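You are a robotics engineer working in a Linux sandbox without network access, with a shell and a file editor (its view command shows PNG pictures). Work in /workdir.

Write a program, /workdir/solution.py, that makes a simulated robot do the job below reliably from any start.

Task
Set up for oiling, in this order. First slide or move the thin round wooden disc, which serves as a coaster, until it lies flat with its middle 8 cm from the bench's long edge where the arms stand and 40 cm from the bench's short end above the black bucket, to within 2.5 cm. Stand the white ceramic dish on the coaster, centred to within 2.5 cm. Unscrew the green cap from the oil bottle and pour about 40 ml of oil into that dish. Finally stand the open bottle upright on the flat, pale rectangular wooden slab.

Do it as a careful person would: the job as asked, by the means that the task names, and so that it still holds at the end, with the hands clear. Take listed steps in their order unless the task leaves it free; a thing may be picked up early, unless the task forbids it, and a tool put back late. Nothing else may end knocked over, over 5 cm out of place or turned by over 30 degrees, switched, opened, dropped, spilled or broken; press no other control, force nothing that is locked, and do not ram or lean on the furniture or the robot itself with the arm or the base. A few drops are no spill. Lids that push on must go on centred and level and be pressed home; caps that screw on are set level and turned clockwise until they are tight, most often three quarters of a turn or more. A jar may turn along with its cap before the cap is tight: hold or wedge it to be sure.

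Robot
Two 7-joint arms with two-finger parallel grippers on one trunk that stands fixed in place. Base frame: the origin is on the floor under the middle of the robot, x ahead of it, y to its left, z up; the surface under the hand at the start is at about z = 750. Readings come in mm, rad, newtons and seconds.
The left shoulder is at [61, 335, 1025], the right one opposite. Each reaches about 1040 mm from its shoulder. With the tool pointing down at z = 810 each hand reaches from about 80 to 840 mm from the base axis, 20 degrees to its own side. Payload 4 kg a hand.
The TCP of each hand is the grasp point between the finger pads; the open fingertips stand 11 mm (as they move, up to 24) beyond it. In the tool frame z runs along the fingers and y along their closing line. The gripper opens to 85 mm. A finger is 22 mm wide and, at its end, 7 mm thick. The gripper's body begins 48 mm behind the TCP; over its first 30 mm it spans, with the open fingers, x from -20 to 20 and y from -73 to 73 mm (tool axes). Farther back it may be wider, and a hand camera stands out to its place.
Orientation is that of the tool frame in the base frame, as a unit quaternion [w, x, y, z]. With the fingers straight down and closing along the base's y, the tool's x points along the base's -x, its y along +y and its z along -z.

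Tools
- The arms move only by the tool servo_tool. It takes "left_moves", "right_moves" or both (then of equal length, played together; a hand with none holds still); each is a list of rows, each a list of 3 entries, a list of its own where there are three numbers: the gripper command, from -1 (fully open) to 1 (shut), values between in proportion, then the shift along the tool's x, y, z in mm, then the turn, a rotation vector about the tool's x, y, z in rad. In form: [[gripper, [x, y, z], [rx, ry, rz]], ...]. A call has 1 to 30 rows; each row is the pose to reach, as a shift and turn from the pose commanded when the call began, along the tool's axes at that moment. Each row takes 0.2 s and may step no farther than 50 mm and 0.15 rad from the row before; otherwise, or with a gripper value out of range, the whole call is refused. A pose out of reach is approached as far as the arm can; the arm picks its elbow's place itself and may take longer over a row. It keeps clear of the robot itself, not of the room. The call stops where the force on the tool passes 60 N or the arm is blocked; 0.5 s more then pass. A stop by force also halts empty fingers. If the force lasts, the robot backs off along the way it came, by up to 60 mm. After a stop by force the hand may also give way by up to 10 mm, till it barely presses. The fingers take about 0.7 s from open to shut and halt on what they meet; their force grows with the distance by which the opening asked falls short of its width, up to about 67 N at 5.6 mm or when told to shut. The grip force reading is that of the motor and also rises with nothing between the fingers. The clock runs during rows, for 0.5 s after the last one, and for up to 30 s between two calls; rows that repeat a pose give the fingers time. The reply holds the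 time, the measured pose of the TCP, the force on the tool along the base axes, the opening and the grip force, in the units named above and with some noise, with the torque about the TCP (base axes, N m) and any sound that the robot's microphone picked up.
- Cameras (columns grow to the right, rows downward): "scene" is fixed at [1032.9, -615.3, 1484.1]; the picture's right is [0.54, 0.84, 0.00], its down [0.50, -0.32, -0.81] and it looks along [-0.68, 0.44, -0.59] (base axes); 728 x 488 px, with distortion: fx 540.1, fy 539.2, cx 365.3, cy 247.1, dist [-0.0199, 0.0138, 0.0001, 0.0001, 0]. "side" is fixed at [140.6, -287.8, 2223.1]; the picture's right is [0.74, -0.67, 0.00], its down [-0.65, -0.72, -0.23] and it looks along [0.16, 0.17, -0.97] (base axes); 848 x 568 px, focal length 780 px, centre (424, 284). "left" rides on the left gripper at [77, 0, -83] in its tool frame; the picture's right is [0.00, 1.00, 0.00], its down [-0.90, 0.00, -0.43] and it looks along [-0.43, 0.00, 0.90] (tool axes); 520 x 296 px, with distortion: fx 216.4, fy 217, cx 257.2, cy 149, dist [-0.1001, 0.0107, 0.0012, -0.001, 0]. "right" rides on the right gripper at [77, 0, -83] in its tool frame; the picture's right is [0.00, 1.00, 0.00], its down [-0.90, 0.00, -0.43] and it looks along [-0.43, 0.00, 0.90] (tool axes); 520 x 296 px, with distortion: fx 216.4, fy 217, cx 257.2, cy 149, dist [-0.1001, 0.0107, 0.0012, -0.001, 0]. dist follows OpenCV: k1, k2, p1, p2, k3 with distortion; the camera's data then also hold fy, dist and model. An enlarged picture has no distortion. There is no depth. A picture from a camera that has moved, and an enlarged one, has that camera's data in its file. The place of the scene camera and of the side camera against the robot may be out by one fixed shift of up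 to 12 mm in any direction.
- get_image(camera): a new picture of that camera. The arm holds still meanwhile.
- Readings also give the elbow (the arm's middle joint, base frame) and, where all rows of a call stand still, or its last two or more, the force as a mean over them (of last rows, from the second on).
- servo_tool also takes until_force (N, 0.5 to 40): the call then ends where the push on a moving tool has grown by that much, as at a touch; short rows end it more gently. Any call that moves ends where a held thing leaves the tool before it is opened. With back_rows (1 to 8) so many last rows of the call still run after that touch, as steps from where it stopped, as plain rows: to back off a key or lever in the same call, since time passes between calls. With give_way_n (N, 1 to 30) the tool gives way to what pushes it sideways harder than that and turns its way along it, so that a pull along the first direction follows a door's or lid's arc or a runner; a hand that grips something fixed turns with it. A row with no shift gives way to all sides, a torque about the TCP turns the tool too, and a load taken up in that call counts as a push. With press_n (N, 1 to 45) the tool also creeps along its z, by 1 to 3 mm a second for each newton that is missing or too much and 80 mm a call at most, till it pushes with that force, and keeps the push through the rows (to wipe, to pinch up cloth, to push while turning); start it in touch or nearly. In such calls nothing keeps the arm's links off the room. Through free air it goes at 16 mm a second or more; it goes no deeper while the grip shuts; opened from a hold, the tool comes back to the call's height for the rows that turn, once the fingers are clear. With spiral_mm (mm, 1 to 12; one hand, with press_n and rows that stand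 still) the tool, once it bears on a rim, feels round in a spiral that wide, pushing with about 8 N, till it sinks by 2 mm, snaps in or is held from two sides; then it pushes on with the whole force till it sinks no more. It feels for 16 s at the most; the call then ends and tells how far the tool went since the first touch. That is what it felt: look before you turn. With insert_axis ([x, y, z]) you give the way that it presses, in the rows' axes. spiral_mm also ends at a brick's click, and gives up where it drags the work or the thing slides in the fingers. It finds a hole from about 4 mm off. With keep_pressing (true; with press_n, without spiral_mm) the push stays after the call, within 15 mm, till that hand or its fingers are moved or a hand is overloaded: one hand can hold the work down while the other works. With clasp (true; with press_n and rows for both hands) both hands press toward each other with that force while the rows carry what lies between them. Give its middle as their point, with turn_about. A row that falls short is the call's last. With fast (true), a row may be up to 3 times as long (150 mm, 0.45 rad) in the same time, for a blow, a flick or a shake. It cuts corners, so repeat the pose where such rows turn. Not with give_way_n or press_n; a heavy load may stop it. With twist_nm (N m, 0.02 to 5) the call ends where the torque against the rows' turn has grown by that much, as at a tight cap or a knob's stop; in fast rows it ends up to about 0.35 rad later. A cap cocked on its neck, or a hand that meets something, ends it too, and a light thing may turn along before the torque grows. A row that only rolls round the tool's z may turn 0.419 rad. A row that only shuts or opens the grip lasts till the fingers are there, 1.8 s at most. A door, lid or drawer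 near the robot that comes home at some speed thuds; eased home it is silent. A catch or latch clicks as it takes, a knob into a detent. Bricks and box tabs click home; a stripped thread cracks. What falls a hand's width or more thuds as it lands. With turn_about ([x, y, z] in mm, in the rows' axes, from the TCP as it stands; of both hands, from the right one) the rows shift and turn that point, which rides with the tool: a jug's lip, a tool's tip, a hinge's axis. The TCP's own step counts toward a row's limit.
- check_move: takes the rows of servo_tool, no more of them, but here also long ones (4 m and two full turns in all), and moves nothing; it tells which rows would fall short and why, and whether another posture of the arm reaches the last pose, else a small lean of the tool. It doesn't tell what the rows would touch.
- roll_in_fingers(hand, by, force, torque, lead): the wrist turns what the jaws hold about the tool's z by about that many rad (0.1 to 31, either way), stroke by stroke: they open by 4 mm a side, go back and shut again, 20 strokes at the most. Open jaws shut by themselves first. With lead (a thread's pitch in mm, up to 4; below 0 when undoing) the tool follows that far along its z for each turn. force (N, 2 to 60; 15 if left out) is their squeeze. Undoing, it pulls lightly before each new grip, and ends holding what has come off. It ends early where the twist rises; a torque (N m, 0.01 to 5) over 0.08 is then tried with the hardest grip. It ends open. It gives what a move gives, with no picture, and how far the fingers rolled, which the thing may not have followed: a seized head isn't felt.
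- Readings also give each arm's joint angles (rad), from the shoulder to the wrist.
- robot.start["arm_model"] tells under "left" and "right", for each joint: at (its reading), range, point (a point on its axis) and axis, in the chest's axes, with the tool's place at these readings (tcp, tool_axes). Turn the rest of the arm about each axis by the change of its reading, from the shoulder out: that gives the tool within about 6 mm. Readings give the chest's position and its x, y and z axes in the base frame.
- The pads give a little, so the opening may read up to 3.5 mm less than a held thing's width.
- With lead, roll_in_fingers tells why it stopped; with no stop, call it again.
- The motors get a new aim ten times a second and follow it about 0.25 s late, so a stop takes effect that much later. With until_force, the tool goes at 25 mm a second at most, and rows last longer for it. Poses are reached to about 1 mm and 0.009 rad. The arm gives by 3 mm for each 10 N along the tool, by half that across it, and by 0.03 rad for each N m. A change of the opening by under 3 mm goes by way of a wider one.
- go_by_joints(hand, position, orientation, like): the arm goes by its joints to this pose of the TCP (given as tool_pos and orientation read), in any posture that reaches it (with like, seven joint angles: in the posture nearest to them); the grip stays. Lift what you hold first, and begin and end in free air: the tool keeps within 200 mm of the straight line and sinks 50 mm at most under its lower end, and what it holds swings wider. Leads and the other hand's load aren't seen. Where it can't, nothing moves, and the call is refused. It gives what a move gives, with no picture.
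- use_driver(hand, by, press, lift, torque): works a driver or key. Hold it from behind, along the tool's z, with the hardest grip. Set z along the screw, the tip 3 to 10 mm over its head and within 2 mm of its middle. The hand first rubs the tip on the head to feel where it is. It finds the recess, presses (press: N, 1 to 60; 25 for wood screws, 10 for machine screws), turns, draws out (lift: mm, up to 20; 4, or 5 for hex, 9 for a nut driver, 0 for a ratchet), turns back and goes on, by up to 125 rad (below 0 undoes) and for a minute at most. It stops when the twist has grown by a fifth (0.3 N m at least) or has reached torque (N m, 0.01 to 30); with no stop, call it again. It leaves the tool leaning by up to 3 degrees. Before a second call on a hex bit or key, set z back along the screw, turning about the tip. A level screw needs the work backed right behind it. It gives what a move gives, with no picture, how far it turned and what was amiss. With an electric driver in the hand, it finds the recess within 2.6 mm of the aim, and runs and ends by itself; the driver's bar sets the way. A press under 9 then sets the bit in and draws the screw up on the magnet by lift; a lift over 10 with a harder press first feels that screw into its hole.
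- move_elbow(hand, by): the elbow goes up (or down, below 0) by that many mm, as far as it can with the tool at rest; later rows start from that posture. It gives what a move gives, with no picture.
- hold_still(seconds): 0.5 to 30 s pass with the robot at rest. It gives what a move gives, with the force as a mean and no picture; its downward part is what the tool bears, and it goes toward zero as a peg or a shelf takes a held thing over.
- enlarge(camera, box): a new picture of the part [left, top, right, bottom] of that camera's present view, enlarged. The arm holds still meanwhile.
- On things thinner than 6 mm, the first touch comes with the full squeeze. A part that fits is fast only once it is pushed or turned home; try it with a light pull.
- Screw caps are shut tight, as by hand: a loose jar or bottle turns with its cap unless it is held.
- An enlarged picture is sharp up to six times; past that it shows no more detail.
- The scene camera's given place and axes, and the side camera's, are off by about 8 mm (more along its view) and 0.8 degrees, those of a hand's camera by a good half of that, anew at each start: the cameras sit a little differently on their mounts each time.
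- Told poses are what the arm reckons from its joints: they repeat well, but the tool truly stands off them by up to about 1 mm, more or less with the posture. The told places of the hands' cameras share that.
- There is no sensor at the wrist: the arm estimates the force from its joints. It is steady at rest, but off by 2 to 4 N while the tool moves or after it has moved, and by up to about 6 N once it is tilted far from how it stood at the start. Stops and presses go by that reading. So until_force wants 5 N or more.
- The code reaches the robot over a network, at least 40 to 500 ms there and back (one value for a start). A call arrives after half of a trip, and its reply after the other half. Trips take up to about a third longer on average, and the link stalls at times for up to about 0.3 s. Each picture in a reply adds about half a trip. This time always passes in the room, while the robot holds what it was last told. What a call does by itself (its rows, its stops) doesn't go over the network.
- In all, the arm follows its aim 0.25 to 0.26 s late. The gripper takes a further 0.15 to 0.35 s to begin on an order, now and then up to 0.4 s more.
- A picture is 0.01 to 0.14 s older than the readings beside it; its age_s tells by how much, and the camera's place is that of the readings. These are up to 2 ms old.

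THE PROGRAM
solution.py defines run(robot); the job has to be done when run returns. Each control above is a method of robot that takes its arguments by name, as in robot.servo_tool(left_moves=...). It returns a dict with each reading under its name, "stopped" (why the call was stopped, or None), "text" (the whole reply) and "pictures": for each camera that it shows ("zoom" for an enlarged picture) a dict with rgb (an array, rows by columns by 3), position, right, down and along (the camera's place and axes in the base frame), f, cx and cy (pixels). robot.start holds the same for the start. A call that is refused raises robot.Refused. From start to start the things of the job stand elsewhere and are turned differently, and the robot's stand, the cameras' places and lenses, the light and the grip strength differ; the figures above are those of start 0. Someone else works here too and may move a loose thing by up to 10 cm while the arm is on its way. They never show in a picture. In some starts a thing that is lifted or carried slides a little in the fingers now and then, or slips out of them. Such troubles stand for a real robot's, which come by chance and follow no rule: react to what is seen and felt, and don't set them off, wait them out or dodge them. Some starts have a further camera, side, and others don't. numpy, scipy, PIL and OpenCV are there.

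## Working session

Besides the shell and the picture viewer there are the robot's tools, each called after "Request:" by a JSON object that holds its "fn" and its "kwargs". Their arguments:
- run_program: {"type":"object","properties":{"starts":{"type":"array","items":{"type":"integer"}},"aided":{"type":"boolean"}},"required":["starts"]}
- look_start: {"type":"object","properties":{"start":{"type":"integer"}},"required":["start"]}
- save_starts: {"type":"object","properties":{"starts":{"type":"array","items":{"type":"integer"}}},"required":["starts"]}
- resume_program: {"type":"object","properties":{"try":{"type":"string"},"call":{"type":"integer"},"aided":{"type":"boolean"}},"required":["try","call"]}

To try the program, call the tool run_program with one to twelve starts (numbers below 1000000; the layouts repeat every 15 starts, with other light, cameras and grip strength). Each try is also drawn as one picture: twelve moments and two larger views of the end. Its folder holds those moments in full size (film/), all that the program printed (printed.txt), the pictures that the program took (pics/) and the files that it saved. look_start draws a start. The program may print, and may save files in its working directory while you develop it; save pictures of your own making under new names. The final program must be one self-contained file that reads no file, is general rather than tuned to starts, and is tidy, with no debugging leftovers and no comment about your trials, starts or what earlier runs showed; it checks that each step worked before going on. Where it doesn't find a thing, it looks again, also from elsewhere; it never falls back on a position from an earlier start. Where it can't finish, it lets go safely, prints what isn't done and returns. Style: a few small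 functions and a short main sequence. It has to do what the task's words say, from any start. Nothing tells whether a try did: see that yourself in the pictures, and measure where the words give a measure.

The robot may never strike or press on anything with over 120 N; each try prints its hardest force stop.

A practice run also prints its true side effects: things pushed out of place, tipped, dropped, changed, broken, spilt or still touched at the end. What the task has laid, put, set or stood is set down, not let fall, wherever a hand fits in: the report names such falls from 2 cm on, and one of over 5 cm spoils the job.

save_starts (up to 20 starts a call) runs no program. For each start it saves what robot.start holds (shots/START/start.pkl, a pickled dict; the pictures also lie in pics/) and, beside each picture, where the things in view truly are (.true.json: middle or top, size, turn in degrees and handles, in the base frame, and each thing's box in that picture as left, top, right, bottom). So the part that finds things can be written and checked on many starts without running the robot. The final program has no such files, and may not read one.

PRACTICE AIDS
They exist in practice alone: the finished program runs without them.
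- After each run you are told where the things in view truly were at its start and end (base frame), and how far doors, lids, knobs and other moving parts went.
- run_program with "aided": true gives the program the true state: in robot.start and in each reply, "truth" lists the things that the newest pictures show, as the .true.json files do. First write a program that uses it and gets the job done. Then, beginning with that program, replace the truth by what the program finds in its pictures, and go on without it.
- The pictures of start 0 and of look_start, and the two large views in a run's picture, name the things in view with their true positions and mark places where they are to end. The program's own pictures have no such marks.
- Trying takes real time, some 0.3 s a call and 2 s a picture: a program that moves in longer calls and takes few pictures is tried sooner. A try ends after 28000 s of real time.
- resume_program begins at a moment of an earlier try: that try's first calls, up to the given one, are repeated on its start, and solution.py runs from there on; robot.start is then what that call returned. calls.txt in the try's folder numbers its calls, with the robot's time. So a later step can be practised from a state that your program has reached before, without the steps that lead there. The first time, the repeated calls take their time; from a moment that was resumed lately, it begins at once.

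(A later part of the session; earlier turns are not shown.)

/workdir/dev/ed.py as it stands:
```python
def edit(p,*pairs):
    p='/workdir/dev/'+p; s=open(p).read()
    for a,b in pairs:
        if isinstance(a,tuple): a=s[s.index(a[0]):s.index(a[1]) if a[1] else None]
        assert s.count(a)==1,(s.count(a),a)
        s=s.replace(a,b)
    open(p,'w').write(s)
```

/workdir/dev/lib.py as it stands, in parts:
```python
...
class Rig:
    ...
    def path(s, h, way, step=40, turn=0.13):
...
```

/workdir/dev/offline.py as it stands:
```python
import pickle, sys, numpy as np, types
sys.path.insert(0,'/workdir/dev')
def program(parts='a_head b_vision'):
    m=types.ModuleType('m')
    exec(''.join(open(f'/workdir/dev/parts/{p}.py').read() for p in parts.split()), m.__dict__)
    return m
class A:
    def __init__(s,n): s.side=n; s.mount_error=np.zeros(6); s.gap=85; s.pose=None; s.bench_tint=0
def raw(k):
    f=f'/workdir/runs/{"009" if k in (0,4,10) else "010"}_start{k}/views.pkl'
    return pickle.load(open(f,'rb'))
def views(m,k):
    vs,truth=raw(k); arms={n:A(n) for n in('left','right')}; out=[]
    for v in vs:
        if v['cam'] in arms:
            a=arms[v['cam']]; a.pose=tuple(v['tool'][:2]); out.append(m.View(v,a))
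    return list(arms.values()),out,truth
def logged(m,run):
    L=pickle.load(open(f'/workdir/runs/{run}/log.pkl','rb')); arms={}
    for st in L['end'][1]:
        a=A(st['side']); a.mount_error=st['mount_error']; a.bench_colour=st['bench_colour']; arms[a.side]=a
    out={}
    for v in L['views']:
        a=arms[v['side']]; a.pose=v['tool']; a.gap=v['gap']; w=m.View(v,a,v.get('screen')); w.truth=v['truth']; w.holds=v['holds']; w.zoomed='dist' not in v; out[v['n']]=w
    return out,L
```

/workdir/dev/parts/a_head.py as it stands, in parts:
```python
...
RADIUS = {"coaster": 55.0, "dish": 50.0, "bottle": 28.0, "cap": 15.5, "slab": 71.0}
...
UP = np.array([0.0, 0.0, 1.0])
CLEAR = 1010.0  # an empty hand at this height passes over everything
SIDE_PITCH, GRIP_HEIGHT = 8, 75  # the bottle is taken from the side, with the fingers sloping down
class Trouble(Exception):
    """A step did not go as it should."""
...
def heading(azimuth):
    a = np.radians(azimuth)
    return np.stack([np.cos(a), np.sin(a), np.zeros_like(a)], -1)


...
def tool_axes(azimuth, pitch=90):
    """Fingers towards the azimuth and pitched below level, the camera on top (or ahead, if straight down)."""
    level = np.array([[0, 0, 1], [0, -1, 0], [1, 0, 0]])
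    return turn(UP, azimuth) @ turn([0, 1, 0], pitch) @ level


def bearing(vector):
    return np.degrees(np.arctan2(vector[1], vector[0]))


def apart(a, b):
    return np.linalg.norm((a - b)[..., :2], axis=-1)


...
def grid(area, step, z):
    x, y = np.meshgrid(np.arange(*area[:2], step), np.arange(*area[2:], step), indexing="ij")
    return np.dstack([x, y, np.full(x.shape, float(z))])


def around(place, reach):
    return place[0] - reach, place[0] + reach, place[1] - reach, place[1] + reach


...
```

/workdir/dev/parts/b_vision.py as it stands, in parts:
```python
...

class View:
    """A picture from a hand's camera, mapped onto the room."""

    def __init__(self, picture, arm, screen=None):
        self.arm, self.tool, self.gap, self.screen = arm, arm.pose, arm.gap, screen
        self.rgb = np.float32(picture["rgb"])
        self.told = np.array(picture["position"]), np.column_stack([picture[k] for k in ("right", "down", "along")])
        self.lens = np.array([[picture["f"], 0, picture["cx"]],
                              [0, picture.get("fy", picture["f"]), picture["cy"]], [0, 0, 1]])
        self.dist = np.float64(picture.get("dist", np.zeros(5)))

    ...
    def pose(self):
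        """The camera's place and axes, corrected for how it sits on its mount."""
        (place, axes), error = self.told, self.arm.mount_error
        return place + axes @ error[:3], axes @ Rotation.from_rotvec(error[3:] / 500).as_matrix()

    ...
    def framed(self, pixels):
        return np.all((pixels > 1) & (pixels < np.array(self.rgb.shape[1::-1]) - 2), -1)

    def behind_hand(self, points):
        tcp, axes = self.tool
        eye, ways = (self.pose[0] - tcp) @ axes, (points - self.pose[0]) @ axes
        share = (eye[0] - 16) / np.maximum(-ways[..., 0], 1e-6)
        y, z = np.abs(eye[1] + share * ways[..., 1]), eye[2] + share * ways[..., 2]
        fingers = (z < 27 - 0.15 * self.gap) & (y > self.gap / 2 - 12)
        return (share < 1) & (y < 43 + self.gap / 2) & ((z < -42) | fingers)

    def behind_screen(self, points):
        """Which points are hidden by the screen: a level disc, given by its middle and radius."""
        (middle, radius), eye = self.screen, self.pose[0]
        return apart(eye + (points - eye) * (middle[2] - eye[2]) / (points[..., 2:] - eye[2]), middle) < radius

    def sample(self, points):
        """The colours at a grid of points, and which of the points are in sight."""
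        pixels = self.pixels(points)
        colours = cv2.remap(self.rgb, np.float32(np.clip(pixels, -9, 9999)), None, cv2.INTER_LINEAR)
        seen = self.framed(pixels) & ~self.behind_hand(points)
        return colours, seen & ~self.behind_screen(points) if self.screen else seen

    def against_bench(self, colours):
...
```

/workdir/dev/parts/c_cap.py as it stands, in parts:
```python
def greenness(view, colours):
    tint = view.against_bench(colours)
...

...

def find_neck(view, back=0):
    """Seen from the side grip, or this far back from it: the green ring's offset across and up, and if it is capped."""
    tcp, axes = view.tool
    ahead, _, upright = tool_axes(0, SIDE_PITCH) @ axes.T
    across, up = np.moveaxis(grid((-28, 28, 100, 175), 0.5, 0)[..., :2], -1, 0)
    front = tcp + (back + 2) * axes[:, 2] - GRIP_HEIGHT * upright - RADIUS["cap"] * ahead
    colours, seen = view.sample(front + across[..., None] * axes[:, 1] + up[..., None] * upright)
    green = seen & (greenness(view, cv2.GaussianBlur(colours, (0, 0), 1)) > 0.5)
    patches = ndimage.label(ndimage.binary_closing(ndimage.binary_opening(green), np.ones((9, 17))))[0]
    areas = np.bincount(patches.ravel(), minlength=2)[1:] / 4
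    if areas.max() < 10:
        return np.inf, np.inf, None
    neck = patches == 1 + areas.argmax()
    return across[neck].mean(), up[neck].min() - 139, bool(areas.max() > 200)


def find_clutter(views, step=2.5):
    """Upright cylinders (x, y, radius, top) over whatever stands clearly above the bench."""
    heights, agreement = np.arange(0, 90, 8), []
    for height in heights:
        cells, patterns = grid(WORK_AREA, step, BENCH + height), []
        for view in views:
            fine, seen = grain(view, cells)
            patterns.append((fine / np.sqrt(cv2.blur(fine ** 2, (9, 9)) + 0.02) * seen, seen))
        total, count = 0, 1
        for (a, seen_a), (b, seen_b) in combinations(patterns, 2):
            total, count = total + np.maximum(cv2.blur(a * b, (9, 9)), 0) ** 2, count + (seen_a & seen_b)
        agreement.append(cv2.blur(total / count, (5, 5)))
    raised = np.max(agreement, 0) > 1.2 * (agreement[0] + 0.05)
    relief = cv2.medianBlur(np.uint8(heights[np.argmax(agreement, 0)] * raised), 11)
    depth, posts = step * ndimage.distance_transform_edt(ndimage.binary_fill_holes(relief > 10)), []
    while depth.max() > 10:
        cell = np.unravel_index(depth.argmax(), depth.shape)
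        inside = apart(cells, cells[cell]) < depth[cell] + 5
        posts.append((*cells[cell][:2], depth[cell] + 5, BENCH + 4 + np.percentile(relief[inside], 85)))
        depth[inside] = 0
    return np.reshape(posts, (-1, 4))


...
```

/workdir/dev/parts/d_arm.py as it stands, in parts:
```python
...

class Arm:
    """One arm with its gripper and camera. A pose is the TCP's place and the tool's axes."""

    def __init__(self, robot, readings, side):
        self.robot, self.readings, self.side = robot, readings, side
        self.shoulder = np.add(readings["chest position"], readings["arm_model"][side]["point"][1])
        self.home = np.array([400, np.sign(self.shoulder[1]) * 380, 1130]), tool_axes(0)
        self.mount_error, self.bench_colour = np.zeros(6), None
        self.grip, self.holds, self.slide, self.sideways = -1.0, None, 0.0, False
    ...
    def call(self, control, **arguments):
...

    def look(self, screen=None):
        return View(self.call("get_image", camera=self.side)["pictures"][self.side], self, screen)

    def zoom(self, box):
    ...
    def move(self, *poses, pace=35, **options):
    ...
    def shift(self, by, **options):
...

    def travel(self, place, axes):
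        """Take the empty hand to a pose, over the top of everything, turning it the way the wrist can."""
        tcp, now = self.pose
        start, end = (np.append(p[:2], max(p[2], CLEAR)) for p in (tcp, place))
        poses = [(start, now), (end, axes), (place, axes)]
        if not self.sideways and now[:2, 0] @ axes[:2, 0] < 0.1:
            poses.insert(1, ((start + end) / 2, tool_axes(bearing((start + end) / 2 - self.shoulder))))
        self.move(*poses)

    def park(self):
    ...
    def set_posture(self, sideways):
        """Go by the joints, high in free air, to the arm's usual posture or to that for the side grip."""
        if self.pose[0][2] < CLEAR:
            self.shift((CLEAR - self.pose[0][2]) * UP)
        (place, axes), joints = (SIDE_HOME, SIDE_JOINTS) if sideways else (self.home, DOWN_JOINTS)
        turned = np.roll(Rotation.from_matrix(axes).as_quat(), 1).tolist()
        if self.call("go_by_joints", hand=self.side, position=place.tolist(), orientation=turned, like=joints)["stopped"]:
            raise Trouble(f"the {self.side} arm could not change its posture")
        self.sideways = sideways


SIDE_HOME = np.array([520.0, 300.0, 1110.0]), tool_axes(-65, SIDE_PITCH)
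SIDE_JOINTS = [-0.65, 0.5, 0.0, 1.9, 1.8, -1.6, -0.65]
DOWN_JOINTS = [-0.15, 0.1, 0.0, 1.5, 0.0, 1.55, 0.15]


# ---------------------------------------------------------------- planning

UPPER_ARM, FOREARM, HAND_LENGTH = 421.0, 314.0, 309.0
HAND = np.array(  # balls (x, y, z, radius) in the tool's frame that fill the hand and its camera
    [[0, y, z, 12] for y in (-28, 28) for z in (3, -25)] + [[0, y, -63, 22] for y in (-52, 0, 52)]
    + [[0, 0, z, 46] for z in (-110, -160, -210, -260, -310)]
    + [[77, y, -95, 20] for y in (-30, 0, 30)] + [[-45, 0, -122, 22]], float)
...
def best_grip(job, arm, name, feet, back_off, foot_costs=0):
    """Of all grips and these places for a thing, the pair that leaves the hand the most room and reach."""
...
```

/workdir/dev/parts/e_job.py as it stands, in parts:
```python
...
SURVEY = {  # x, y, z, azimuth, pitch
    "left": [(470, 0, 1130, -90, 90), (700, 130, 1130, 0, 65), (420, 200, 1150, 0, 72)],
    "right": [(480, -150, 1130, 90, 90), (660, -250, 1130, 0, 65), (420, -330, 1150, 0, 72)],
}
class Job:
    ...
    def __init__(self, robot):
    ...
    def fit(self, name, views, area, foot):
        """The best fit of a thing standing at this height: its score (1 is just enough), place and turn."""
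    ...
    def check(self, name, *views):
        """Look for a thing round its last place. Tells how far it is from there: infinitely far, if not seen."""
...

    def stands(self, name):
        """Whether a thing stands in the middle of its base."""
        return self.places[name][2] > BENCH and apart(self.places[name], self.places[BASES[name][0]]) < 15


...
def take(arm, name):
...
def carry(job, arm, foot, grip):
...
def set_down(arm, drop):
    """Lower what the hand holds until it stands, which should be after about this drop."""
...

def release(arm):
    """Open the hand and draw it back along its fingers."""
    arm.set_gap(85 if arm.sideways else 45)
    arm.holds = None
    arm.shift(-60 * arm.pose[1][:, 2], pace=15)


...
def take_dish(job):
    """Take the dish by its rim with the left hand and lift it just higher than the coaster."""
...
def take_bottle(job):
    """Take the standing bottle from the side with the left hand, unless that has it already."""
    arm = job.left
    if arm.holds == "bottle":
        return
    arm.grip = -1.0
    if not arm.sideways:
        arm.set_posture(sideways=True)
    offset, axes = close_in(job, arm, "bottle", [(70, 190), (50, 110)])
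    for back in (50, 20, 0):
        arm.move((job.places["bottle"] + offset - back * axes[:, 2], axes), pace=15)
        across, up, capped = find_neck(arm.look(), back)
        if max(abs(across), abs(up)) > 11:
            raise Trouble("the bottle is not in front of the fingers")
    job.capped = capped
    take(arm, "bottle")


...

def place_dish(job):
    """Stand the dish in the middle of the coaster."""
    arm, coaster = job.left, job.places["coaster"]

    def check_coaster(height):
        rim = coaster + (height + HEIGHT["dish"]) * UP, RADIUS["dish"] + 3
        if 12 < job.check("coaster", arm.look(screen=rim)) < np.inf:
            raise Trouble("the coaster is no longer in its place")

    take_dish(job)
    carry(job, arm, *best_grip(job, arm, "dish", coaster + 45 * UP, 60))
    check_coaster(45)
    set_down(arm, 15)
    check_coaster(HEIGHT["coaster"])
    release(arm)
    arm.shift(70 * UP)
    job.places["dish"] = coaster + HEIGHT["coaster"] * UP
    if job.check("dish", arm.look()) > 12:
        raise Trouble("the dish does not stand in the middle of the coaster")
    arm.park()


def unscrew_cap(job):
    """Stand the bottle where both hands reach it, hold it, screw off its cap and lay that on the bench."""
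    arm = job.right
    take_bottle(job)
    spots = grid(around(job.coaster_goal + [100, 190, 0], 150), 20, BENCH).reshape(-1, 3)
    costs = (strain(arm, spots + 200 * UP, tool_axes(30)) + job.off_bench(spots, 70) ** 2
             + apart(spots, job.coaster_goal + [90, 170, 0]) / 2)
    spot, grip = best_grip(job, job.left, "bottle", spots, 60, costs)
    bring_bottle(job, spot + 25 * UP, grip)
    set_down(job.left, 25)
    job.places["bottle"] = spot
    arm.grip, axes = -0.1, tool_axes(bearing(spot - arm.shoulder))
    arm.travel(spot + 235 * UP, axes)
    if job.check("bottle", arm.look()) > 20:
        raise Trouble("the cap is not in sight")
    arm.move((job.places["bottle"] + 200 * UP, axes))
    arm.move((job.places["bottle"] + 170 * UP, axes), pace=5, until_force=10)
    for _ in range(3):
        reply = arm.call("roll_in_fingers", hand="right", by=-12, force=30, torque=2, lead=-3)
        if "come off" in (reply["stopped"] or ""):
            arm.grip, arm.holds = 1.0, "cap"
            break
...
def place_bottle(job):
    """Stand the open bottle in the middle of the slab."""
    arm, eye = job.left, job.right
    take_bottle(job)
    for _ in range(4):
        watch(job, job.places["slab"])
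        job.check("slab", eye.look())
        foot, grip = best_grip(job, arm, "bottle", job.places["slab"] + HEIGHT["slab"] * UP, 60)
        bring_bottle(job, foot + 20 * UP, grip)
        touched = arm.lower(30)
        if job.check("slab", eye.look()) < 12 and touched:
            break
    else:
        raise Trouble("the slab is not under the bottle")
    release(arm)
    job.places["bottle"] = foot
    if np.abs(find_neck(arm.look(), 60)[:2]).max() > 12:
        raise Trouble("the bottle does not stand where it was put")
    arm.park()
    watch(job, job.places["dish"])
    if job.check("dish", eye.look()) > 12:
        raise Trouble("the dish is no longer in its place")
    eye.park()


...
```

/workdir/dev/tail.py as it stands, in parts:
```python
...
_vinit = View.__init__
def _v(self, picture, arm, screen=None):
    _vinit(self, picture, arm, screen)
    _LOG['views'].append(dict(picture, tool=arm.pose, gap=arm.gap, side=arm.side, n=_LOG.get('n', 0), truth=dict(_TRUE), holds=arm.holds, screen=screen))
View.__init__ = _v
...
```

```bash
cd /workdir/dev && python - <<'E'
from ed import edit
edit('parts/b_vision.py') if 0 else None
edit('parts/a_head.py') if 0 else None
import re
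def sub(p,*pairs): edit(p,*pairs)
s=open('parts/b_vision.py').read(); print('class View' in s, 'class View' in open('parts/a_head.py').read())
edit('parts/b_vision.py',
("    def __init__(self, picture, arm, screen=None):\n        self.arm, self.tool, self.gap, self.screen = arm, arm.pose, arm.gap, screen",
 "    def __init__(self, picture, arm):\n        self.arm, self.tool, self.gap = arm, arm.pose, arm.gap"),
(("    def behind_screen","    def sample"),""),
("""        seen = self.framed(pixels) & ~self.behind_hand(points)
        return colours, seen & ~self.behind_screen(points) if self.screen else seen
""","""        return colours, self.framed(pixels) & ~self.behind_hand(points)
"""))
edit('parts/c_cap.py',
(("def find_neck","def find_clutter"),'''def find_neck(view, back=0):
    """From the side grip, or this far back from it: the green ring's offset across and up, and if a cap is on it."""
    tcp, axes = view.tool
    ahead, _, upright = tool_axes(0, SIDE_PITCH) @ axes.T
    across, up = np.moveaxis(grid((-28, 28, 100, 175), 0.5, 0)[..., :2], -1, 0)
    front = tcp + (back + 2) * axes[:, 2] - GRIP_HEIGHT * upright - RADIUS["cap"] * ahead
    colours, seen = view.sample(front + across[..., None] * axes[:, 1] + up[..., None] * upright)
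    green = seen & (greenness(view, cv2.GaussianBlur(colours, (0, 0), 1)) > 0.45 - back / 300)
    patches = ndimage.label(ndimage.binary_closing(green, np.ones((9, 17))))[0]
    areas = np.bincount(patches.ravel(), minlength=2)[1:] / 4
    if areas.max() < 10:
        return np.inf, np.inf, None
    neck = patches == 1 + areas.argmax()
    thickness = ndimage.distance_transform_edt(green & neck).max()
    return across[neck].mean(), up[neck].min() - 139, bool(thickness > 7.5)


'''))
edit('parts/d_arm.py',
("""    def look(self, screen=None):
        return View(self.call("get_image", camera=self.side)["pictures"][self.side], self, screen)
""","""    def look(self):
        return View(self.call("get_image", camera=self.side)["pictures"][self.side], self)
"""),
("""    def travel(self, place, axes):
        \"\"\"Take the empty hand to a pose, over the top of everything, turning it the way the wrist can.\"\"\"
        tcp, now = self.pose
        start, end = (np.append(p[:2], max(p[2], CLEAR)) for p in (tcp, place))
        poses = [(start, now), (end, axes), (place, axes)]
        if not self.sideways and now[:2, 0] @ axes[:2, 0] < 0.1:
            poses.insert(1, ((start + end) / 2, tool_axes(bearing((start + end) / 2 - self.shoulder))))
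        self.move(*poses)
""","""    def over(self, place, axes):
        \"\"\"The pose clear above another one, drawn in as far as the arm's reach demands.\"\"\"
        high = np.append(place[:2], max(place[2], CLEAR))
        reach = high - HAND_LENGTH * axes[:, 2] - self.shoulder
        excess = np.hypot(*reach[:2]) - np.sqrt(FULL_REACH ** 2 - reach[2] ** 2)
        return high - max(excess, 0) * heading(bearing(reach)), axes

    def travel(self, place, axes):
        \"\"\"Take the empty hand to a pose, over the top of everything, turning it the way the wrist can.\"\"\"
        poses = [self.over(*self.pose), self.over(place, axes), (place, axes)]
        if not self.sideways and self.pose[1][:2, 0] @ axes[:2, 0] < 0.1:
            halfway = (poses[0][0] + poses[1][0]) / 2
            poses.insert(1, (halfway, tool_axes(bearing(halfway - self.shoulder))))
        self.move(*poses)
"""),
("""        if self.pose[0][2] < CLEAR:
            self.shift((CLEAR - self.pose[0][2]) * UP)
        (place, axes), joints = (SIDE_HOME, SIDE_JOINTS) if sideways else (self.home, DOWN_JOINTS)
        turned = np.roll(Rotation.from_matrix(axes).as_quat(), 1).tolist()
        if self.call("go_by_joints", hand=self.side, position=place.tolist(), orientation=turned, like=joints)["stopped"]:
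            raise""","""        if self.pose[0][2] < CLEAR:
            self.move(self.over(*self.pose))
        (place, axes), joints = (SIDE_HOME, SIDE_JOINTS) if sideways else (self.home, DOWN_JOINTS)
        turned = np.roll(Rotation.from_matrix(axes).as_quat(), 1).tolist()
        reply = self.call("go_by_joints", hand=self.side, position=place.tolist(), orientation=turned, like=joints)
        if reply["stopped"]:
            raise"""),
("""SIDE_HOME = np.array([520.0, 300.0, 1110.0]), tool_axes(-65, SIDE_PITCH)
SIDE_JOINTS = [-0.65, 0.5, 0.0, 1.9, 1.8, -1.6, -0.65]
DOWN_JOINTS = [-0.15, 0.1, 0.0, 1.5, 0.0, 1.55, 0.15]


""",""),
("""UPPER_ARM, FOREARM, HAND_LENGTH = 421.0, 314.0, 309.0
HAND""","HAND"),
("""class Arm:""","""UPPER_ARM, FOREARM, HAND_LENGTH, FULL_REACH = 421.0, 314.0, 309.0, 712.0
SIDE_HOME = np.array([520.0, 300.0, 1110.0]), tool_axes(-65, SIDE_PITCH)
SIDE_JOINTS = [-0.65, 0.5, 0.0, 1.9, 1.8, -1.6, -0.65]
DOWN_JOINTS = [-0.15, 0.1, 0.0, 1.5, 0.0, 1.55, 0.15]


class Arm:"""))
edit('parts/e_job.py',
("""    def stands(self, name):""","""    def confirm(self, name, view):
        \"\"\"Give up the step if a thing is plainly seen away from its place.\"\"\"
        score, place, _ = self.fit(name, [view], around(self.places[name], 125), self.places[name][2])
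        if score > 1.35 and apart(place, self.places[name]) > 15:
            raise Trouble(f"the {name} is no longer in its place")

    def stands(self, name):"""),
("max(abs(across), abs(up)) > 11","max(abs(across), abs(up)) > 13"),
("    job.capped = capped\n    take(arm","    job.capped = capped and \"cap\" not in job.places\n    take(arm"),
("        job.capped = capped\n    return","        job.capped = capped and \"cap\" not in job.places\n    return"),
(("def place_dish","    release(arm)\n    arm.shift(70"),'''def place_dish(job):
    """Stand the dish in the middle of the coaster."""
    arm, coaster = job.left, job.places["coaster"]
    take_dish(job)
    job.confirm("coaster", job.right.look())
    carry(job, arm, *best_grip(job, arm, "dish", coaster + 45 * UP, 60))
    set_down(arm, 15)
    job.confirm("coaster", job.right.look())
'''),
("""    set_down(job.left, 25)
    job.places["bottle"] = spot
""","""    set_down(job.left, 25)
    release(job.left)  # so that it stands square, even if it has shifted in the fingers
    job.places["bottle"] = spot
    take_bottle(job)
"""),
("""    if np.abs(find_neck(arm.look(), 60)[:2]).max() > 12:
        raise""","""    arm.shift(120 * UP)
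    if job.check("bottle", arm.look()) > 15:
        raise"""))
s=open('tail.py').read()
s=s.replace("def _v(self, picture, arm, screen=None):\n    _vinit(self, picture, arm, screen)","def _v(self, picture, arm):\n    _vinit(self, picture, arm)").replace(", screen=screen","")
open('tail.py','w').write(s)
s=open('offline.py').read().replace("m.View(v,a,v.get('screen'))","m.View(v,a)"); open('offline.py','w').write(s)
E
./build.sh tail; grep -n "SURVEY = " -A4 parts/e_job.py; python - <<'E'
import sys; sys.path.insert(0,'/workdir/dev')
from offline import *
m=program('a_head b_vision c_cap d_arm e_job')
for side,sh in (('left',[61,335,1025]),('right',[61,-335,1025])):
    for *p,az,pi in m.SURVEY[side]:
        print(side,p,np.linalg.norm(np.array(p)-309*m.tool_axes(az,pi)[:,2]-sh).round())
E
```

```text
True False
1096 solution.py
4:SURVEY = {  # x, y, z, azimuth, pitch
5-    "left": [(470, 0, 1130, -90, 90), (700, 130, 1130, 0, 65), (420, 200, 1150, 0, 72)],
6-    "right": [(480, -150, 1130, 90, 90), (660, -250, 1130, 0, 65), (420, -330, 1150, 0, 72)],
7-}
8-
left [470, 0, 1130] 671.0
left [700, 130, 1130] 670.0
left [420, 200, 1150] 513.0
right [480, -150, 1130] 617.0
right [660, -250, 1130] 612.0
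right [420, -330, 1150] 495.0
```

Request:
{"fn": "run_program", "kwargs": {"starts": [15,17,18,26,30,31,32,33,34,35,36,37], "aided": true}}

```text
start 15: the program ran to its end; ended at 294 s after 182 calls; force stops 0; side effects: none; picture: runs/019_start15/film.png
truly, at the start (base frame, mm): thin plinth middle [413.0, -517.0, 765.0], turned 1.0 degrees; carving bench top [610.0, -350.0, 750.0], turned -90.0 degrees; oil dish middle [571.0, 83.0, 771.0], turned 153.0 degrees; oil bottle middle [395.0, 248.0, 829.0], turned -162.0 degrees; square plinth middle [607.0, -265.0, 762.0], turned 89.0 degrees; oil bottle cap middle [395.0, 248.0, 903.0], turned -162.0 degrees; sanding block middle [620.0, -420.0, 766.0], turned -82.0 degrees; wax cake middle [590.0, 210.0, 759.0], turned -90.0 degrees; pale torso blank middle [764.0, -241.0, 782.0], turned 96.0 degrees; sandpaper sheet middle [740.0, -430.0, 750.0], its own corners [[698.0, -386.0, 750.0], [684.0, -454.0, 750.0], [782.0, -475.0, 750.0], [796.0, -406.0, 750.0]], 100% lying open
truly, at the end (base frame, mm): thin plinth middle [343.0, -74.0, 765.0], turned 1.0 degrees; carving bench top [610.0, -350.0, 750.0], turned -90.0 degrees; oil dish middle [343.0, -74.0, 801.0], turned 122.0 degrees; oil bottle middle [604.0, -261.0, 854.0], turned -169.0 degrees; square plinth middle [607.0, -265.0, 762.0], turned 89.0 degrees; wax cake middle [590.0, 210.0, 759.0], turned -90.0 degrees; paint brush middle [690.0, 280.0, 757.0], turned 0.0 degrees; sanding block middle [620.0, -420.0, 766.0], turned -82.0 degrees
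! oil 42.4
end t 293.8 calls 182

start 17: the program ran to its end; ended at 304 s after 181 calls; force stops 0; side effects: none; picture: runs/019_start17/film.png
truly, at the start (base frame, mm): thin plinth middle [482.0, -348.0, 765.0], turned -108.0 degrees; carving bench top [660.0, -250.0, 750.0], turned -90.0 degrees; oil dish middle [744.0, 277.0, 771.0], turned -95.0 degrees; oil bottle middle [378.0, 198.0, 829.0], turned -177.0 degrees; square plinth middle [652.0, -146.0, 762.0], turned -64.0 degrees; oil bottle cap middle [378.0, 198.0, 903.0], turned -177.0 degrees; sanding block middle [670.0, -320.0, 766.0], turned -82.0 degrees; wax cake middle [640.0, 310.0, 759.0], turned -90.0 degrees
truly, at the end (base frame, mm): thin plinth middle [391.0, 25.0, 765.0], turned -107.0 degrees; carving bench top [660.0, -250.0, 750.0], turned -90.0 degrees; oil dish middle [395.0, 24.0, 801.0], turned -126.0 degrees; oil bottle middle [651.0, -149.0, 854.0], turned -169.0 degrees; square plinth middle [652.0, -146.0, 762.0], turned -64.0 degrees; wax cake middle [640.0, 310.0, 759.0], turned -90.0 degrees; oil bottle cap middle [528.0, 79.0, 758.0], turned -71.0 degrees; paint brush middle [740.0, 380.0, 757.0], turned 0.0 degrees
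! oil 40.6
end t 304.1 calls 181

start 18: the program ran to its end; ended at 316 s after 180 calls; force stops 0; side effects: none; picture: runs/019_start18/film.png
truly, at the start (base frame, mm): thin plinth middle [530.0, -105.0, 765.0], turned -165.0 degrees; carving bench top [660.0, -250.0, 750.0], turned -90.0 degrees; oil dish middle [701.0, 76.0, 771.0], turned -34.0 degrees; oil bottle middle [409.0, 370.0, 829.0], turned -91.0 degrees; square plinth middle [535.0, 63.0, 762.0], turned 66.0 degrees; oil bottle cap middle [409.0, 370.0, 903.0], turned -91.0 degrees; wax cake middle [640.0, 310.0, 759.0], turned -90.0 degrees; paint brush middle [740.0, 380.0, 757.0], turned 0.0 degrees
truly, at the end (base frame, mm): thin plinth middle [392.0, 27.0, 765.0], turned -165.0 degrees; carving bench top [660.0, -250.0, 750.0], turned -90.0 degrees; oil dish middle [394.0, 28.0, 801.0], turned -7.0 degrees; oil bottle middle [540.0, 60.0, 854.0], turned -90.0 degrees; square plinth middle [535.0, 63.0, 762.0], turned 66.0 degrees; wax cake middle [640.0, 310.0, 759.0], turned -90.0 degrees; paint brush middle [740.0, 380.0, 757.0], turned 0.0 degrees; oil bottle cap middle [629.0, 40.0, 758.0], turned 7.0 degrees
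! oil 41.5
end t 315.9 calls 180

start 26: the program ran to its end; ended at 328 s after 191 calls; force stops 0; side effects: none; picture: runs/019_start26/film.png
truly, at the start (base frame, mm): thin plinth middle [470.0, -213.0, 765.0], turned 166.0 degrees; carving bench top [710.0, -300.0, 750.0], turned -90.0 degrees; oil dish middle [941.0, 253.0, 771.0], turned -180.0 degrees; oil bottle middle [434.0, 316.0, 829.0], turned 160.0 degrees; square plinth middle [755.0, 143.0, 762.0], turned 135.0 degrees; oil bottle cap middle [434.0, 316.0, 903.0], turned 160.0 degrees; wax cake middle [690.0, 260.0, 759.0], turned -90.0 degrees
truly, at the end (base frame, mm): thin plinth middle [441.0, -22.0, 765.0], turned 165.0 degrees; carving bench top [710.0, -300.0, 750.0], turned -90.0 degrees; oil dish middle [443.0, -23.0, 801.0], turned 178.0 degrees; oil bottle middle [751.0, 145.0, 854.0], turned 155.0 degrees; square plinth middle [755.0, 143.0, 762.0], turned 135.0 degrees; wax cake middle [690.0, 260.0, 759.0], turned -90.0 degrees; paint brush middle [790.0, 330.0, 757.0], turned 0.0 degrees
! oil 38.9
end t 328.2 calls 191

start 30: the program ran to its end; ended at 313 s after 186 calls; force stops 0; side effects: none; picture: runs/019_start30/film.png
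truly, at the start (base frame, mm): thin plinth middle [413.0, -517.0, 765.0], turned 1.0 degrees; carving bench top [610.0, -350.0, 750.0], turned -90.0 degrees; oil dish middle [571.0, 83.0, 771.0], turned 153.0 degrees; oil bottle middle [395.0, 248.0, 829.0], turned -162.0 degrees; square plinth middle [607.0, -265.0, 762.0], turned 89.0 degrees; oil bottle cap middle [395.0, 248.0, 903.0], turned -162.0 degrees
truly, at the end (base frame, mm): thin plinth middle [341.0, -75.0, 765.0], turned 1.0 degrees; carving bench top [610.0, -350.0, 750.0], turned -90.0 degrees; oil dish middle [344.0, -74.0, 801.0], turned 122.0 degrees; oil bottle middle [606.0, -267.0, 854.0], turned -163.0 degrees; square plinth middle [607.0, -265.0, 762.0], turned 89.0 degrees; wax cake middle [590.0, 210.0, 759.0], turned -90.0 degrees; paint brush middle [690.0, 280.0, 757.0], turned 0.0 degrees; sanding block middle [620.0, -420.0, 766.0], turned -82.0 degrees
! oil 39.7
end t 313.1 calls 186

start 31: the program ran to its end; ended at 285 s after 176 calls; force stops 0; side effects: none; picture: runs/019_start31/film.png
truly, at the start (base frame, mm): thin plinth middle [645.0, -180.0, 765.0], turned 179.0 degrees; carving bench top [710.0, -300.0, 750.0], turned -90.0 degrees; oil dish middle [755.0, 152.0, 771.0], turned 81.0 degrees; oil bottle middle [607.0, 110.0, 829.0], turned -107.0 degrees; square plinth middle [564.0, -35.0, 762.0], turned -87.0 degrees; oil bottle cap middle [607.0, 110.0, 903.0], turned -107.0 degrees; wax cake middle [690.0, 260.0, 759.0], turned -90.0 degrees; paint brush middle [790.0, 330.0, 757.0], turned 0.0 degrees
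truly, at the end (base frame, mm): thin plinth middle [440.0, -17.0, 765.0], turned 179.0 degrees; carving bench top [710.0, -300.0, 750.0], turned -90.0 degrees; oil dish middle [440.0, -19.0, 801.0], turned 33.0 degrees; oil bottle middle [564.0, -39.0, 854.0], turned -119.0 degrees; square plinth middle [564.0, -35.0, 762.0], turned -87.0 degrees; wax cake middle [690.0, 260.0, 759.0], turned -90.0 degrees; paint brush middle [790.0, 330.0, 757.0], turned 0.0 degrees
! oil 41.5
end t 285.1 calls 176

start 32: the program ran to its end; ended at 321 s after 185 calls; force stops 0; side effects: none; picture: runs/019_start32/film.png
truly, at the start (base frame, mm): thin plinth middle [482.0, -348.0, 765.0], turned -108.0 degrees; carving bench top [660.0, -250.0, 750.0], turned -90.0 degrees; oil dish middle [744.0, 277.0, 771.0], turned -95.0 degrees; oil bottle middle [378.0, 198.0, 829.0], turned -177.0 degrees; square plinth middle [652.0, -146.0, 762.0], turned -64.0 degrees; oil bottle cap middle [378.0, 198.0, 903.0], turned -177.0 degrees; wax cake middle [640.0, 310.0, 759.0], turned -90.0 degrees; paint brush middle [740.0, 380.0, 757.0], turned 0.0 degrees
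truly, at the end (base frame, mm): thin plinth middle [391.0, 25.0, 765.0], turned -108.0 degrees; carving bench top [660.0, -250.0, 750.0], turned -90.0 degrees; oil dish middle [393.0, 26.0, 801.0], turned -105.0 degrees; oil bottle middle [650.0, -147.0, 854.0], turned -168.0 degrees; square plinth middle [652.0, -146.0, 762.0], turned -64.0 degrees; wax cake middle [640.0, 310.0, 759.0], turned -90.0 degrees; oil bottle cap middle [530.0, 79.0, 758.0], turned -71.0 degrees; paint brush middle [740.0, 380.0, 757.0], turned 0.0 degrees
! oil 38.9
end t 321.1 calls 185

start 33: the program ran to its end; ended at 322 s after 188 calls; force stops 0; side effects: none; picture: runs/019_start33/film.png
truly, at the start (base frame, mm): thin plinth middle [530.0, -105.0, 765.0], turned -165.0 degrees; carving bench top [660.0, -250.0, 750.0], turned -90.0 degrees; oil dish middle [701.0, 76.0, 771.0], turned -34.0 degrees; oil bottle middle [409.0, 370.0, 829.0], turned -91.0 degrees; square plinth middle [535.0, 63.0, 762.0], turned 66.0 degrees; oil bottle cap middle [409.0, 370.0, 903.0], turned -91.0 degrees; wax cake middle [640.0, 310.0, 759.0], turned -90.0 degrees; paint brush middle [740.0, 380.0, 757.0], turned 0.0 degrees
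truly, at the end (base frame, mm): thin plinth middle [392.0, 24.0, 765.0], turned -164.0 degrees; carving bench top [660.0, -250.0, 750.0], turned -90.0 degrees; oil dish middle [393.0, 25.0, 801.0], turned -10.0 degrees; oil bottle middle [537.0, 4.0, 854.0], turned -85.0 degrees; square plinth middle [542.0, 4.0, 762.0], turned 68.0 degrees; wax cake middle [640.0, 310.0, 759.0], turned -90.0 degrees; paint brush middle [740.0, 380.0, 757.0], turned 0.0 degrees; oil bottle cap middle [629.0, 41.0, 758.0], turned 7.0 degrees
! oil 39.7
end t 321.7 calls 188

start 34: the program ran to its end; ended at 680 s after 330 calls; force stops 0; side effects: none; picture: runs/019_start34/film.png
truly, at the start (base frame, mm): thin plinth middle [401.0, -170.0, 765.0], turned -135.0 degrees; carving bench top [660.0, -350.0, 750.0], turned -90.0 degrees; oil dish middle [911.0, 177.0, 771.0], turned 120.0 degrees; oil bottle middle [373.0, 288.0, 829.0], turned -113.0 degrees; square plinth middle [560.0, -4.0, 762.0], turned -166.0 degrees; oil bottle cap middle [373.0, 288.0, 903.0], turned -113.0 degrees; wax cake middle [640.0, 210.0, 759.0], turned -90.0 degrees; paint brush middle [740.0, 280.0, 757.0], turned 0.0 degrees
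truly, at the end (base frame, mm): thin plinth middle [391.0, -73.0, 765.0], turned -135.0 degrees; carving bench top [660.0, -350.0, 750.0], turned -90.0 degrees; oil dish middle [394.0, -78.0, 801.0], turned 121.0 degrees; oil bottle middle [589.0, -171.0, 829.0], turned -25.0 degrees; square plinth middle [560.0, -4.0, 762.0], turned -166.0 degrees; wax cake middle [640.0, 210.0, 759.0], turned -90.0 degrees; oil bottle cap middle [511.0, -120.0, 758.0], turned 140.0 degrees; paint brush middle [740.0, 280.0, 757.0], turned 0.0 degrees
Trouble: the bottle has slid in the fingers
Trouble: it found no way there; nothing moved
Trouble: the left hand did not get to its place: it fell short
Trouble: the left hand did not get to its place: it fell short
Trouble: the left hand did not get to its place: it fell short
Trouble: the left hand did not get to its place: it fell short
Trouble: the left hand did not get to its place: it fell short
Trouble: the left hand did not get to its place: it fell short
Not done: pour the oil, stand the bottle on the slab
! oil 10.0
end t 679.7 calls 329

start 35: the program ran to its end; ended at 300 s after 188 calls; force stops 0; side effects: none; picture: runs/019_start35/film.png
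truly, at the start (base frame, mm): thin plinth middle [432.0, -415.0, 765.0], turned -28.0 degrees; carving bench top [660.0, -350.0, 750.0], turned -90.0 degrees; oil dish middle [580.0, 93.0, 771.0], turned -45.0 degrees; oil bottle middle [454.0, 124.0, 829.0], turned 118.0 degrees; square plinth middle [645.0, -167.0, 762.0], turned -130.0 degrees; oil bottle cap middle [454.0, 124.0, 903.0], turned 118.0 degrees; wax cake middle [640.0, 210.0, 759.0], turned -90.0 degrees; sanding block middle [670.0, -420.0, 766.0], turned -82.0 degrees; paint brush middle [740.0, 280.0, 757.0], turned 0.0 degrees
truly, at the end (base frame, mm): thin plinth middle [392.0, -73.0, 765.0], turned -28.0 degrees; carving bench top [660.0, -350.0, 750.0], turned -90.0 degrees; oil dish middle [392.0, -74.0, 801.0], turned -53.0 degrees; oil bottle middle [644.0, -163.0, 854.0], turned 124.0 degrees; square plinth middle [645.0, -167.0, 762.0], turned -130.0 degrees; wax cake middle [640.0, 210.0, 759.0], turned -90.0 degrees; paint brush middle [740.0, 280.0, 757.0], turned 0.0 degrees
! oil 42.4
end t 300.4 calls 188

start 36: the program ran to its end; ended at 388 s after 236 calls; force stops 0; side effects: none; picture: runs/019_start36/film.png
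truly, at the start (base frame, mm): thin plinth middle [528.0, -404.0, 765.0], turned -149.0 degrees; carving bench top [660.0, -350.0, 750.0], turned -90.0 degrees; oil dish middle [659.0, 104.0, 771.0], turned 5.0 degrees; oil bottle middle [593.0, 302.0, 829.0], turned 23.0 degrees; square plinth middle [591.0, -126.0, 762.0], turned 122.0 degrees; oil bottle cap middle [593.0, 302.0, 903.0], turned 23.0 degrees; wax cake middle [640.0, 210.0, 759.0], turned -90.0 degrees
truly, at the end (base frame, mm): thin plinth middle [391.0, -75.0, 765.0], turned -150.0 degrees; carving bench top [660.0, -350.0, 750.0], turned -90.0 degrees; oil dish middle [394.0, -78.0, 801.0], turned -17.0 degrees; oil bottle middle [589.0, -128.0, 854.0], turned 23.0 degrees; square plinth middle [591.0, -126.0, 762.0], turned 122.0 degrees; wax cake middle [640.0, 210.0, 759.0], turned -90.0 degrees; paint brush middle [740.0, 280.0, 757.0], turned 0.0 degrees
Trouble: the bottle has slid in the fingers
! oil 38.9
end t 388.3 calls 236

start 37: the program ran to its end; ended at 290 s after 191 calls; force stops 0; side effects: none; picture: runs/019_start37/film.png
truly, at the start (base frame, mm): thin plinth middle [432.0, -437.0, 765.0], turned 136.0 degrees; carving bench top [610.0, -300.0, 750.0], turned -90.0 degrees; oil dish middle [563.0, 95.0, 771.0], turned 9.0 degrees; oil bottle middle [328.0, 254.0, 829.0], turned 130.0 degrees; square plinth middle [581.0, -149.0, 762.0], turned 1.0 degrees; oil bottle cap middle [328.0, 254.0, 903.0], turned 130.0 degrees; wax cake middle [590.0, 260.0, 759.0], turned -90.0 degrees; sanding block middle [620.0, -370.0, 766.0], turned -82.0 degrees; pale torso blank middle [764.0, -191.0, 782.0], turned 96.0 degrees; sandpaper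 sheet middle [740.0, -380.0, 750.0], its own corners [[698.0, -335.0, 750.0], [684.0, -404.0, 750.0], [782.0, -425.0, 750.0], [796.0, -356.0, 750.0]], 100% lying open; paint brush middle [690.0, 330.0, 757.0], turned 0.0 degrees; small torso blank middle [811.0, -38.0, 778.0], turned 74.0 degrees
truly, at the end (base frame, mm): thin plinth middle [339.0, -23.0, 765.0], turned 133.0 degrees; carving bench top [610.0, -300.0, 750.0], turned -90.0 degrees; oil dish middle [337.0, -25.0, 801.0], turned -17.0 degrees; oil bottle middle [580.0, -148.0, 854.0], turned 139.0 degrees; square plinth middle [581.0, -149.0, 762.0], turned 1.0 degrees; paint brush middle [690.0, 330.0, 757.0], turned 0.0 degrees; sanding block middle [620.0, -370.0, 766.0], turned -82.0 degrees; oil bottle cap middle [478.0, 28.0, 758.0], turned -128.0 degrees
truly, parts that move: kitchen scale tare button slides from 0 (shut) to 2 (open) mm: -0 at the start, -0 to -0 on the way, -0 at the end
! oil 38.9
end t 290.0 calls 191
```

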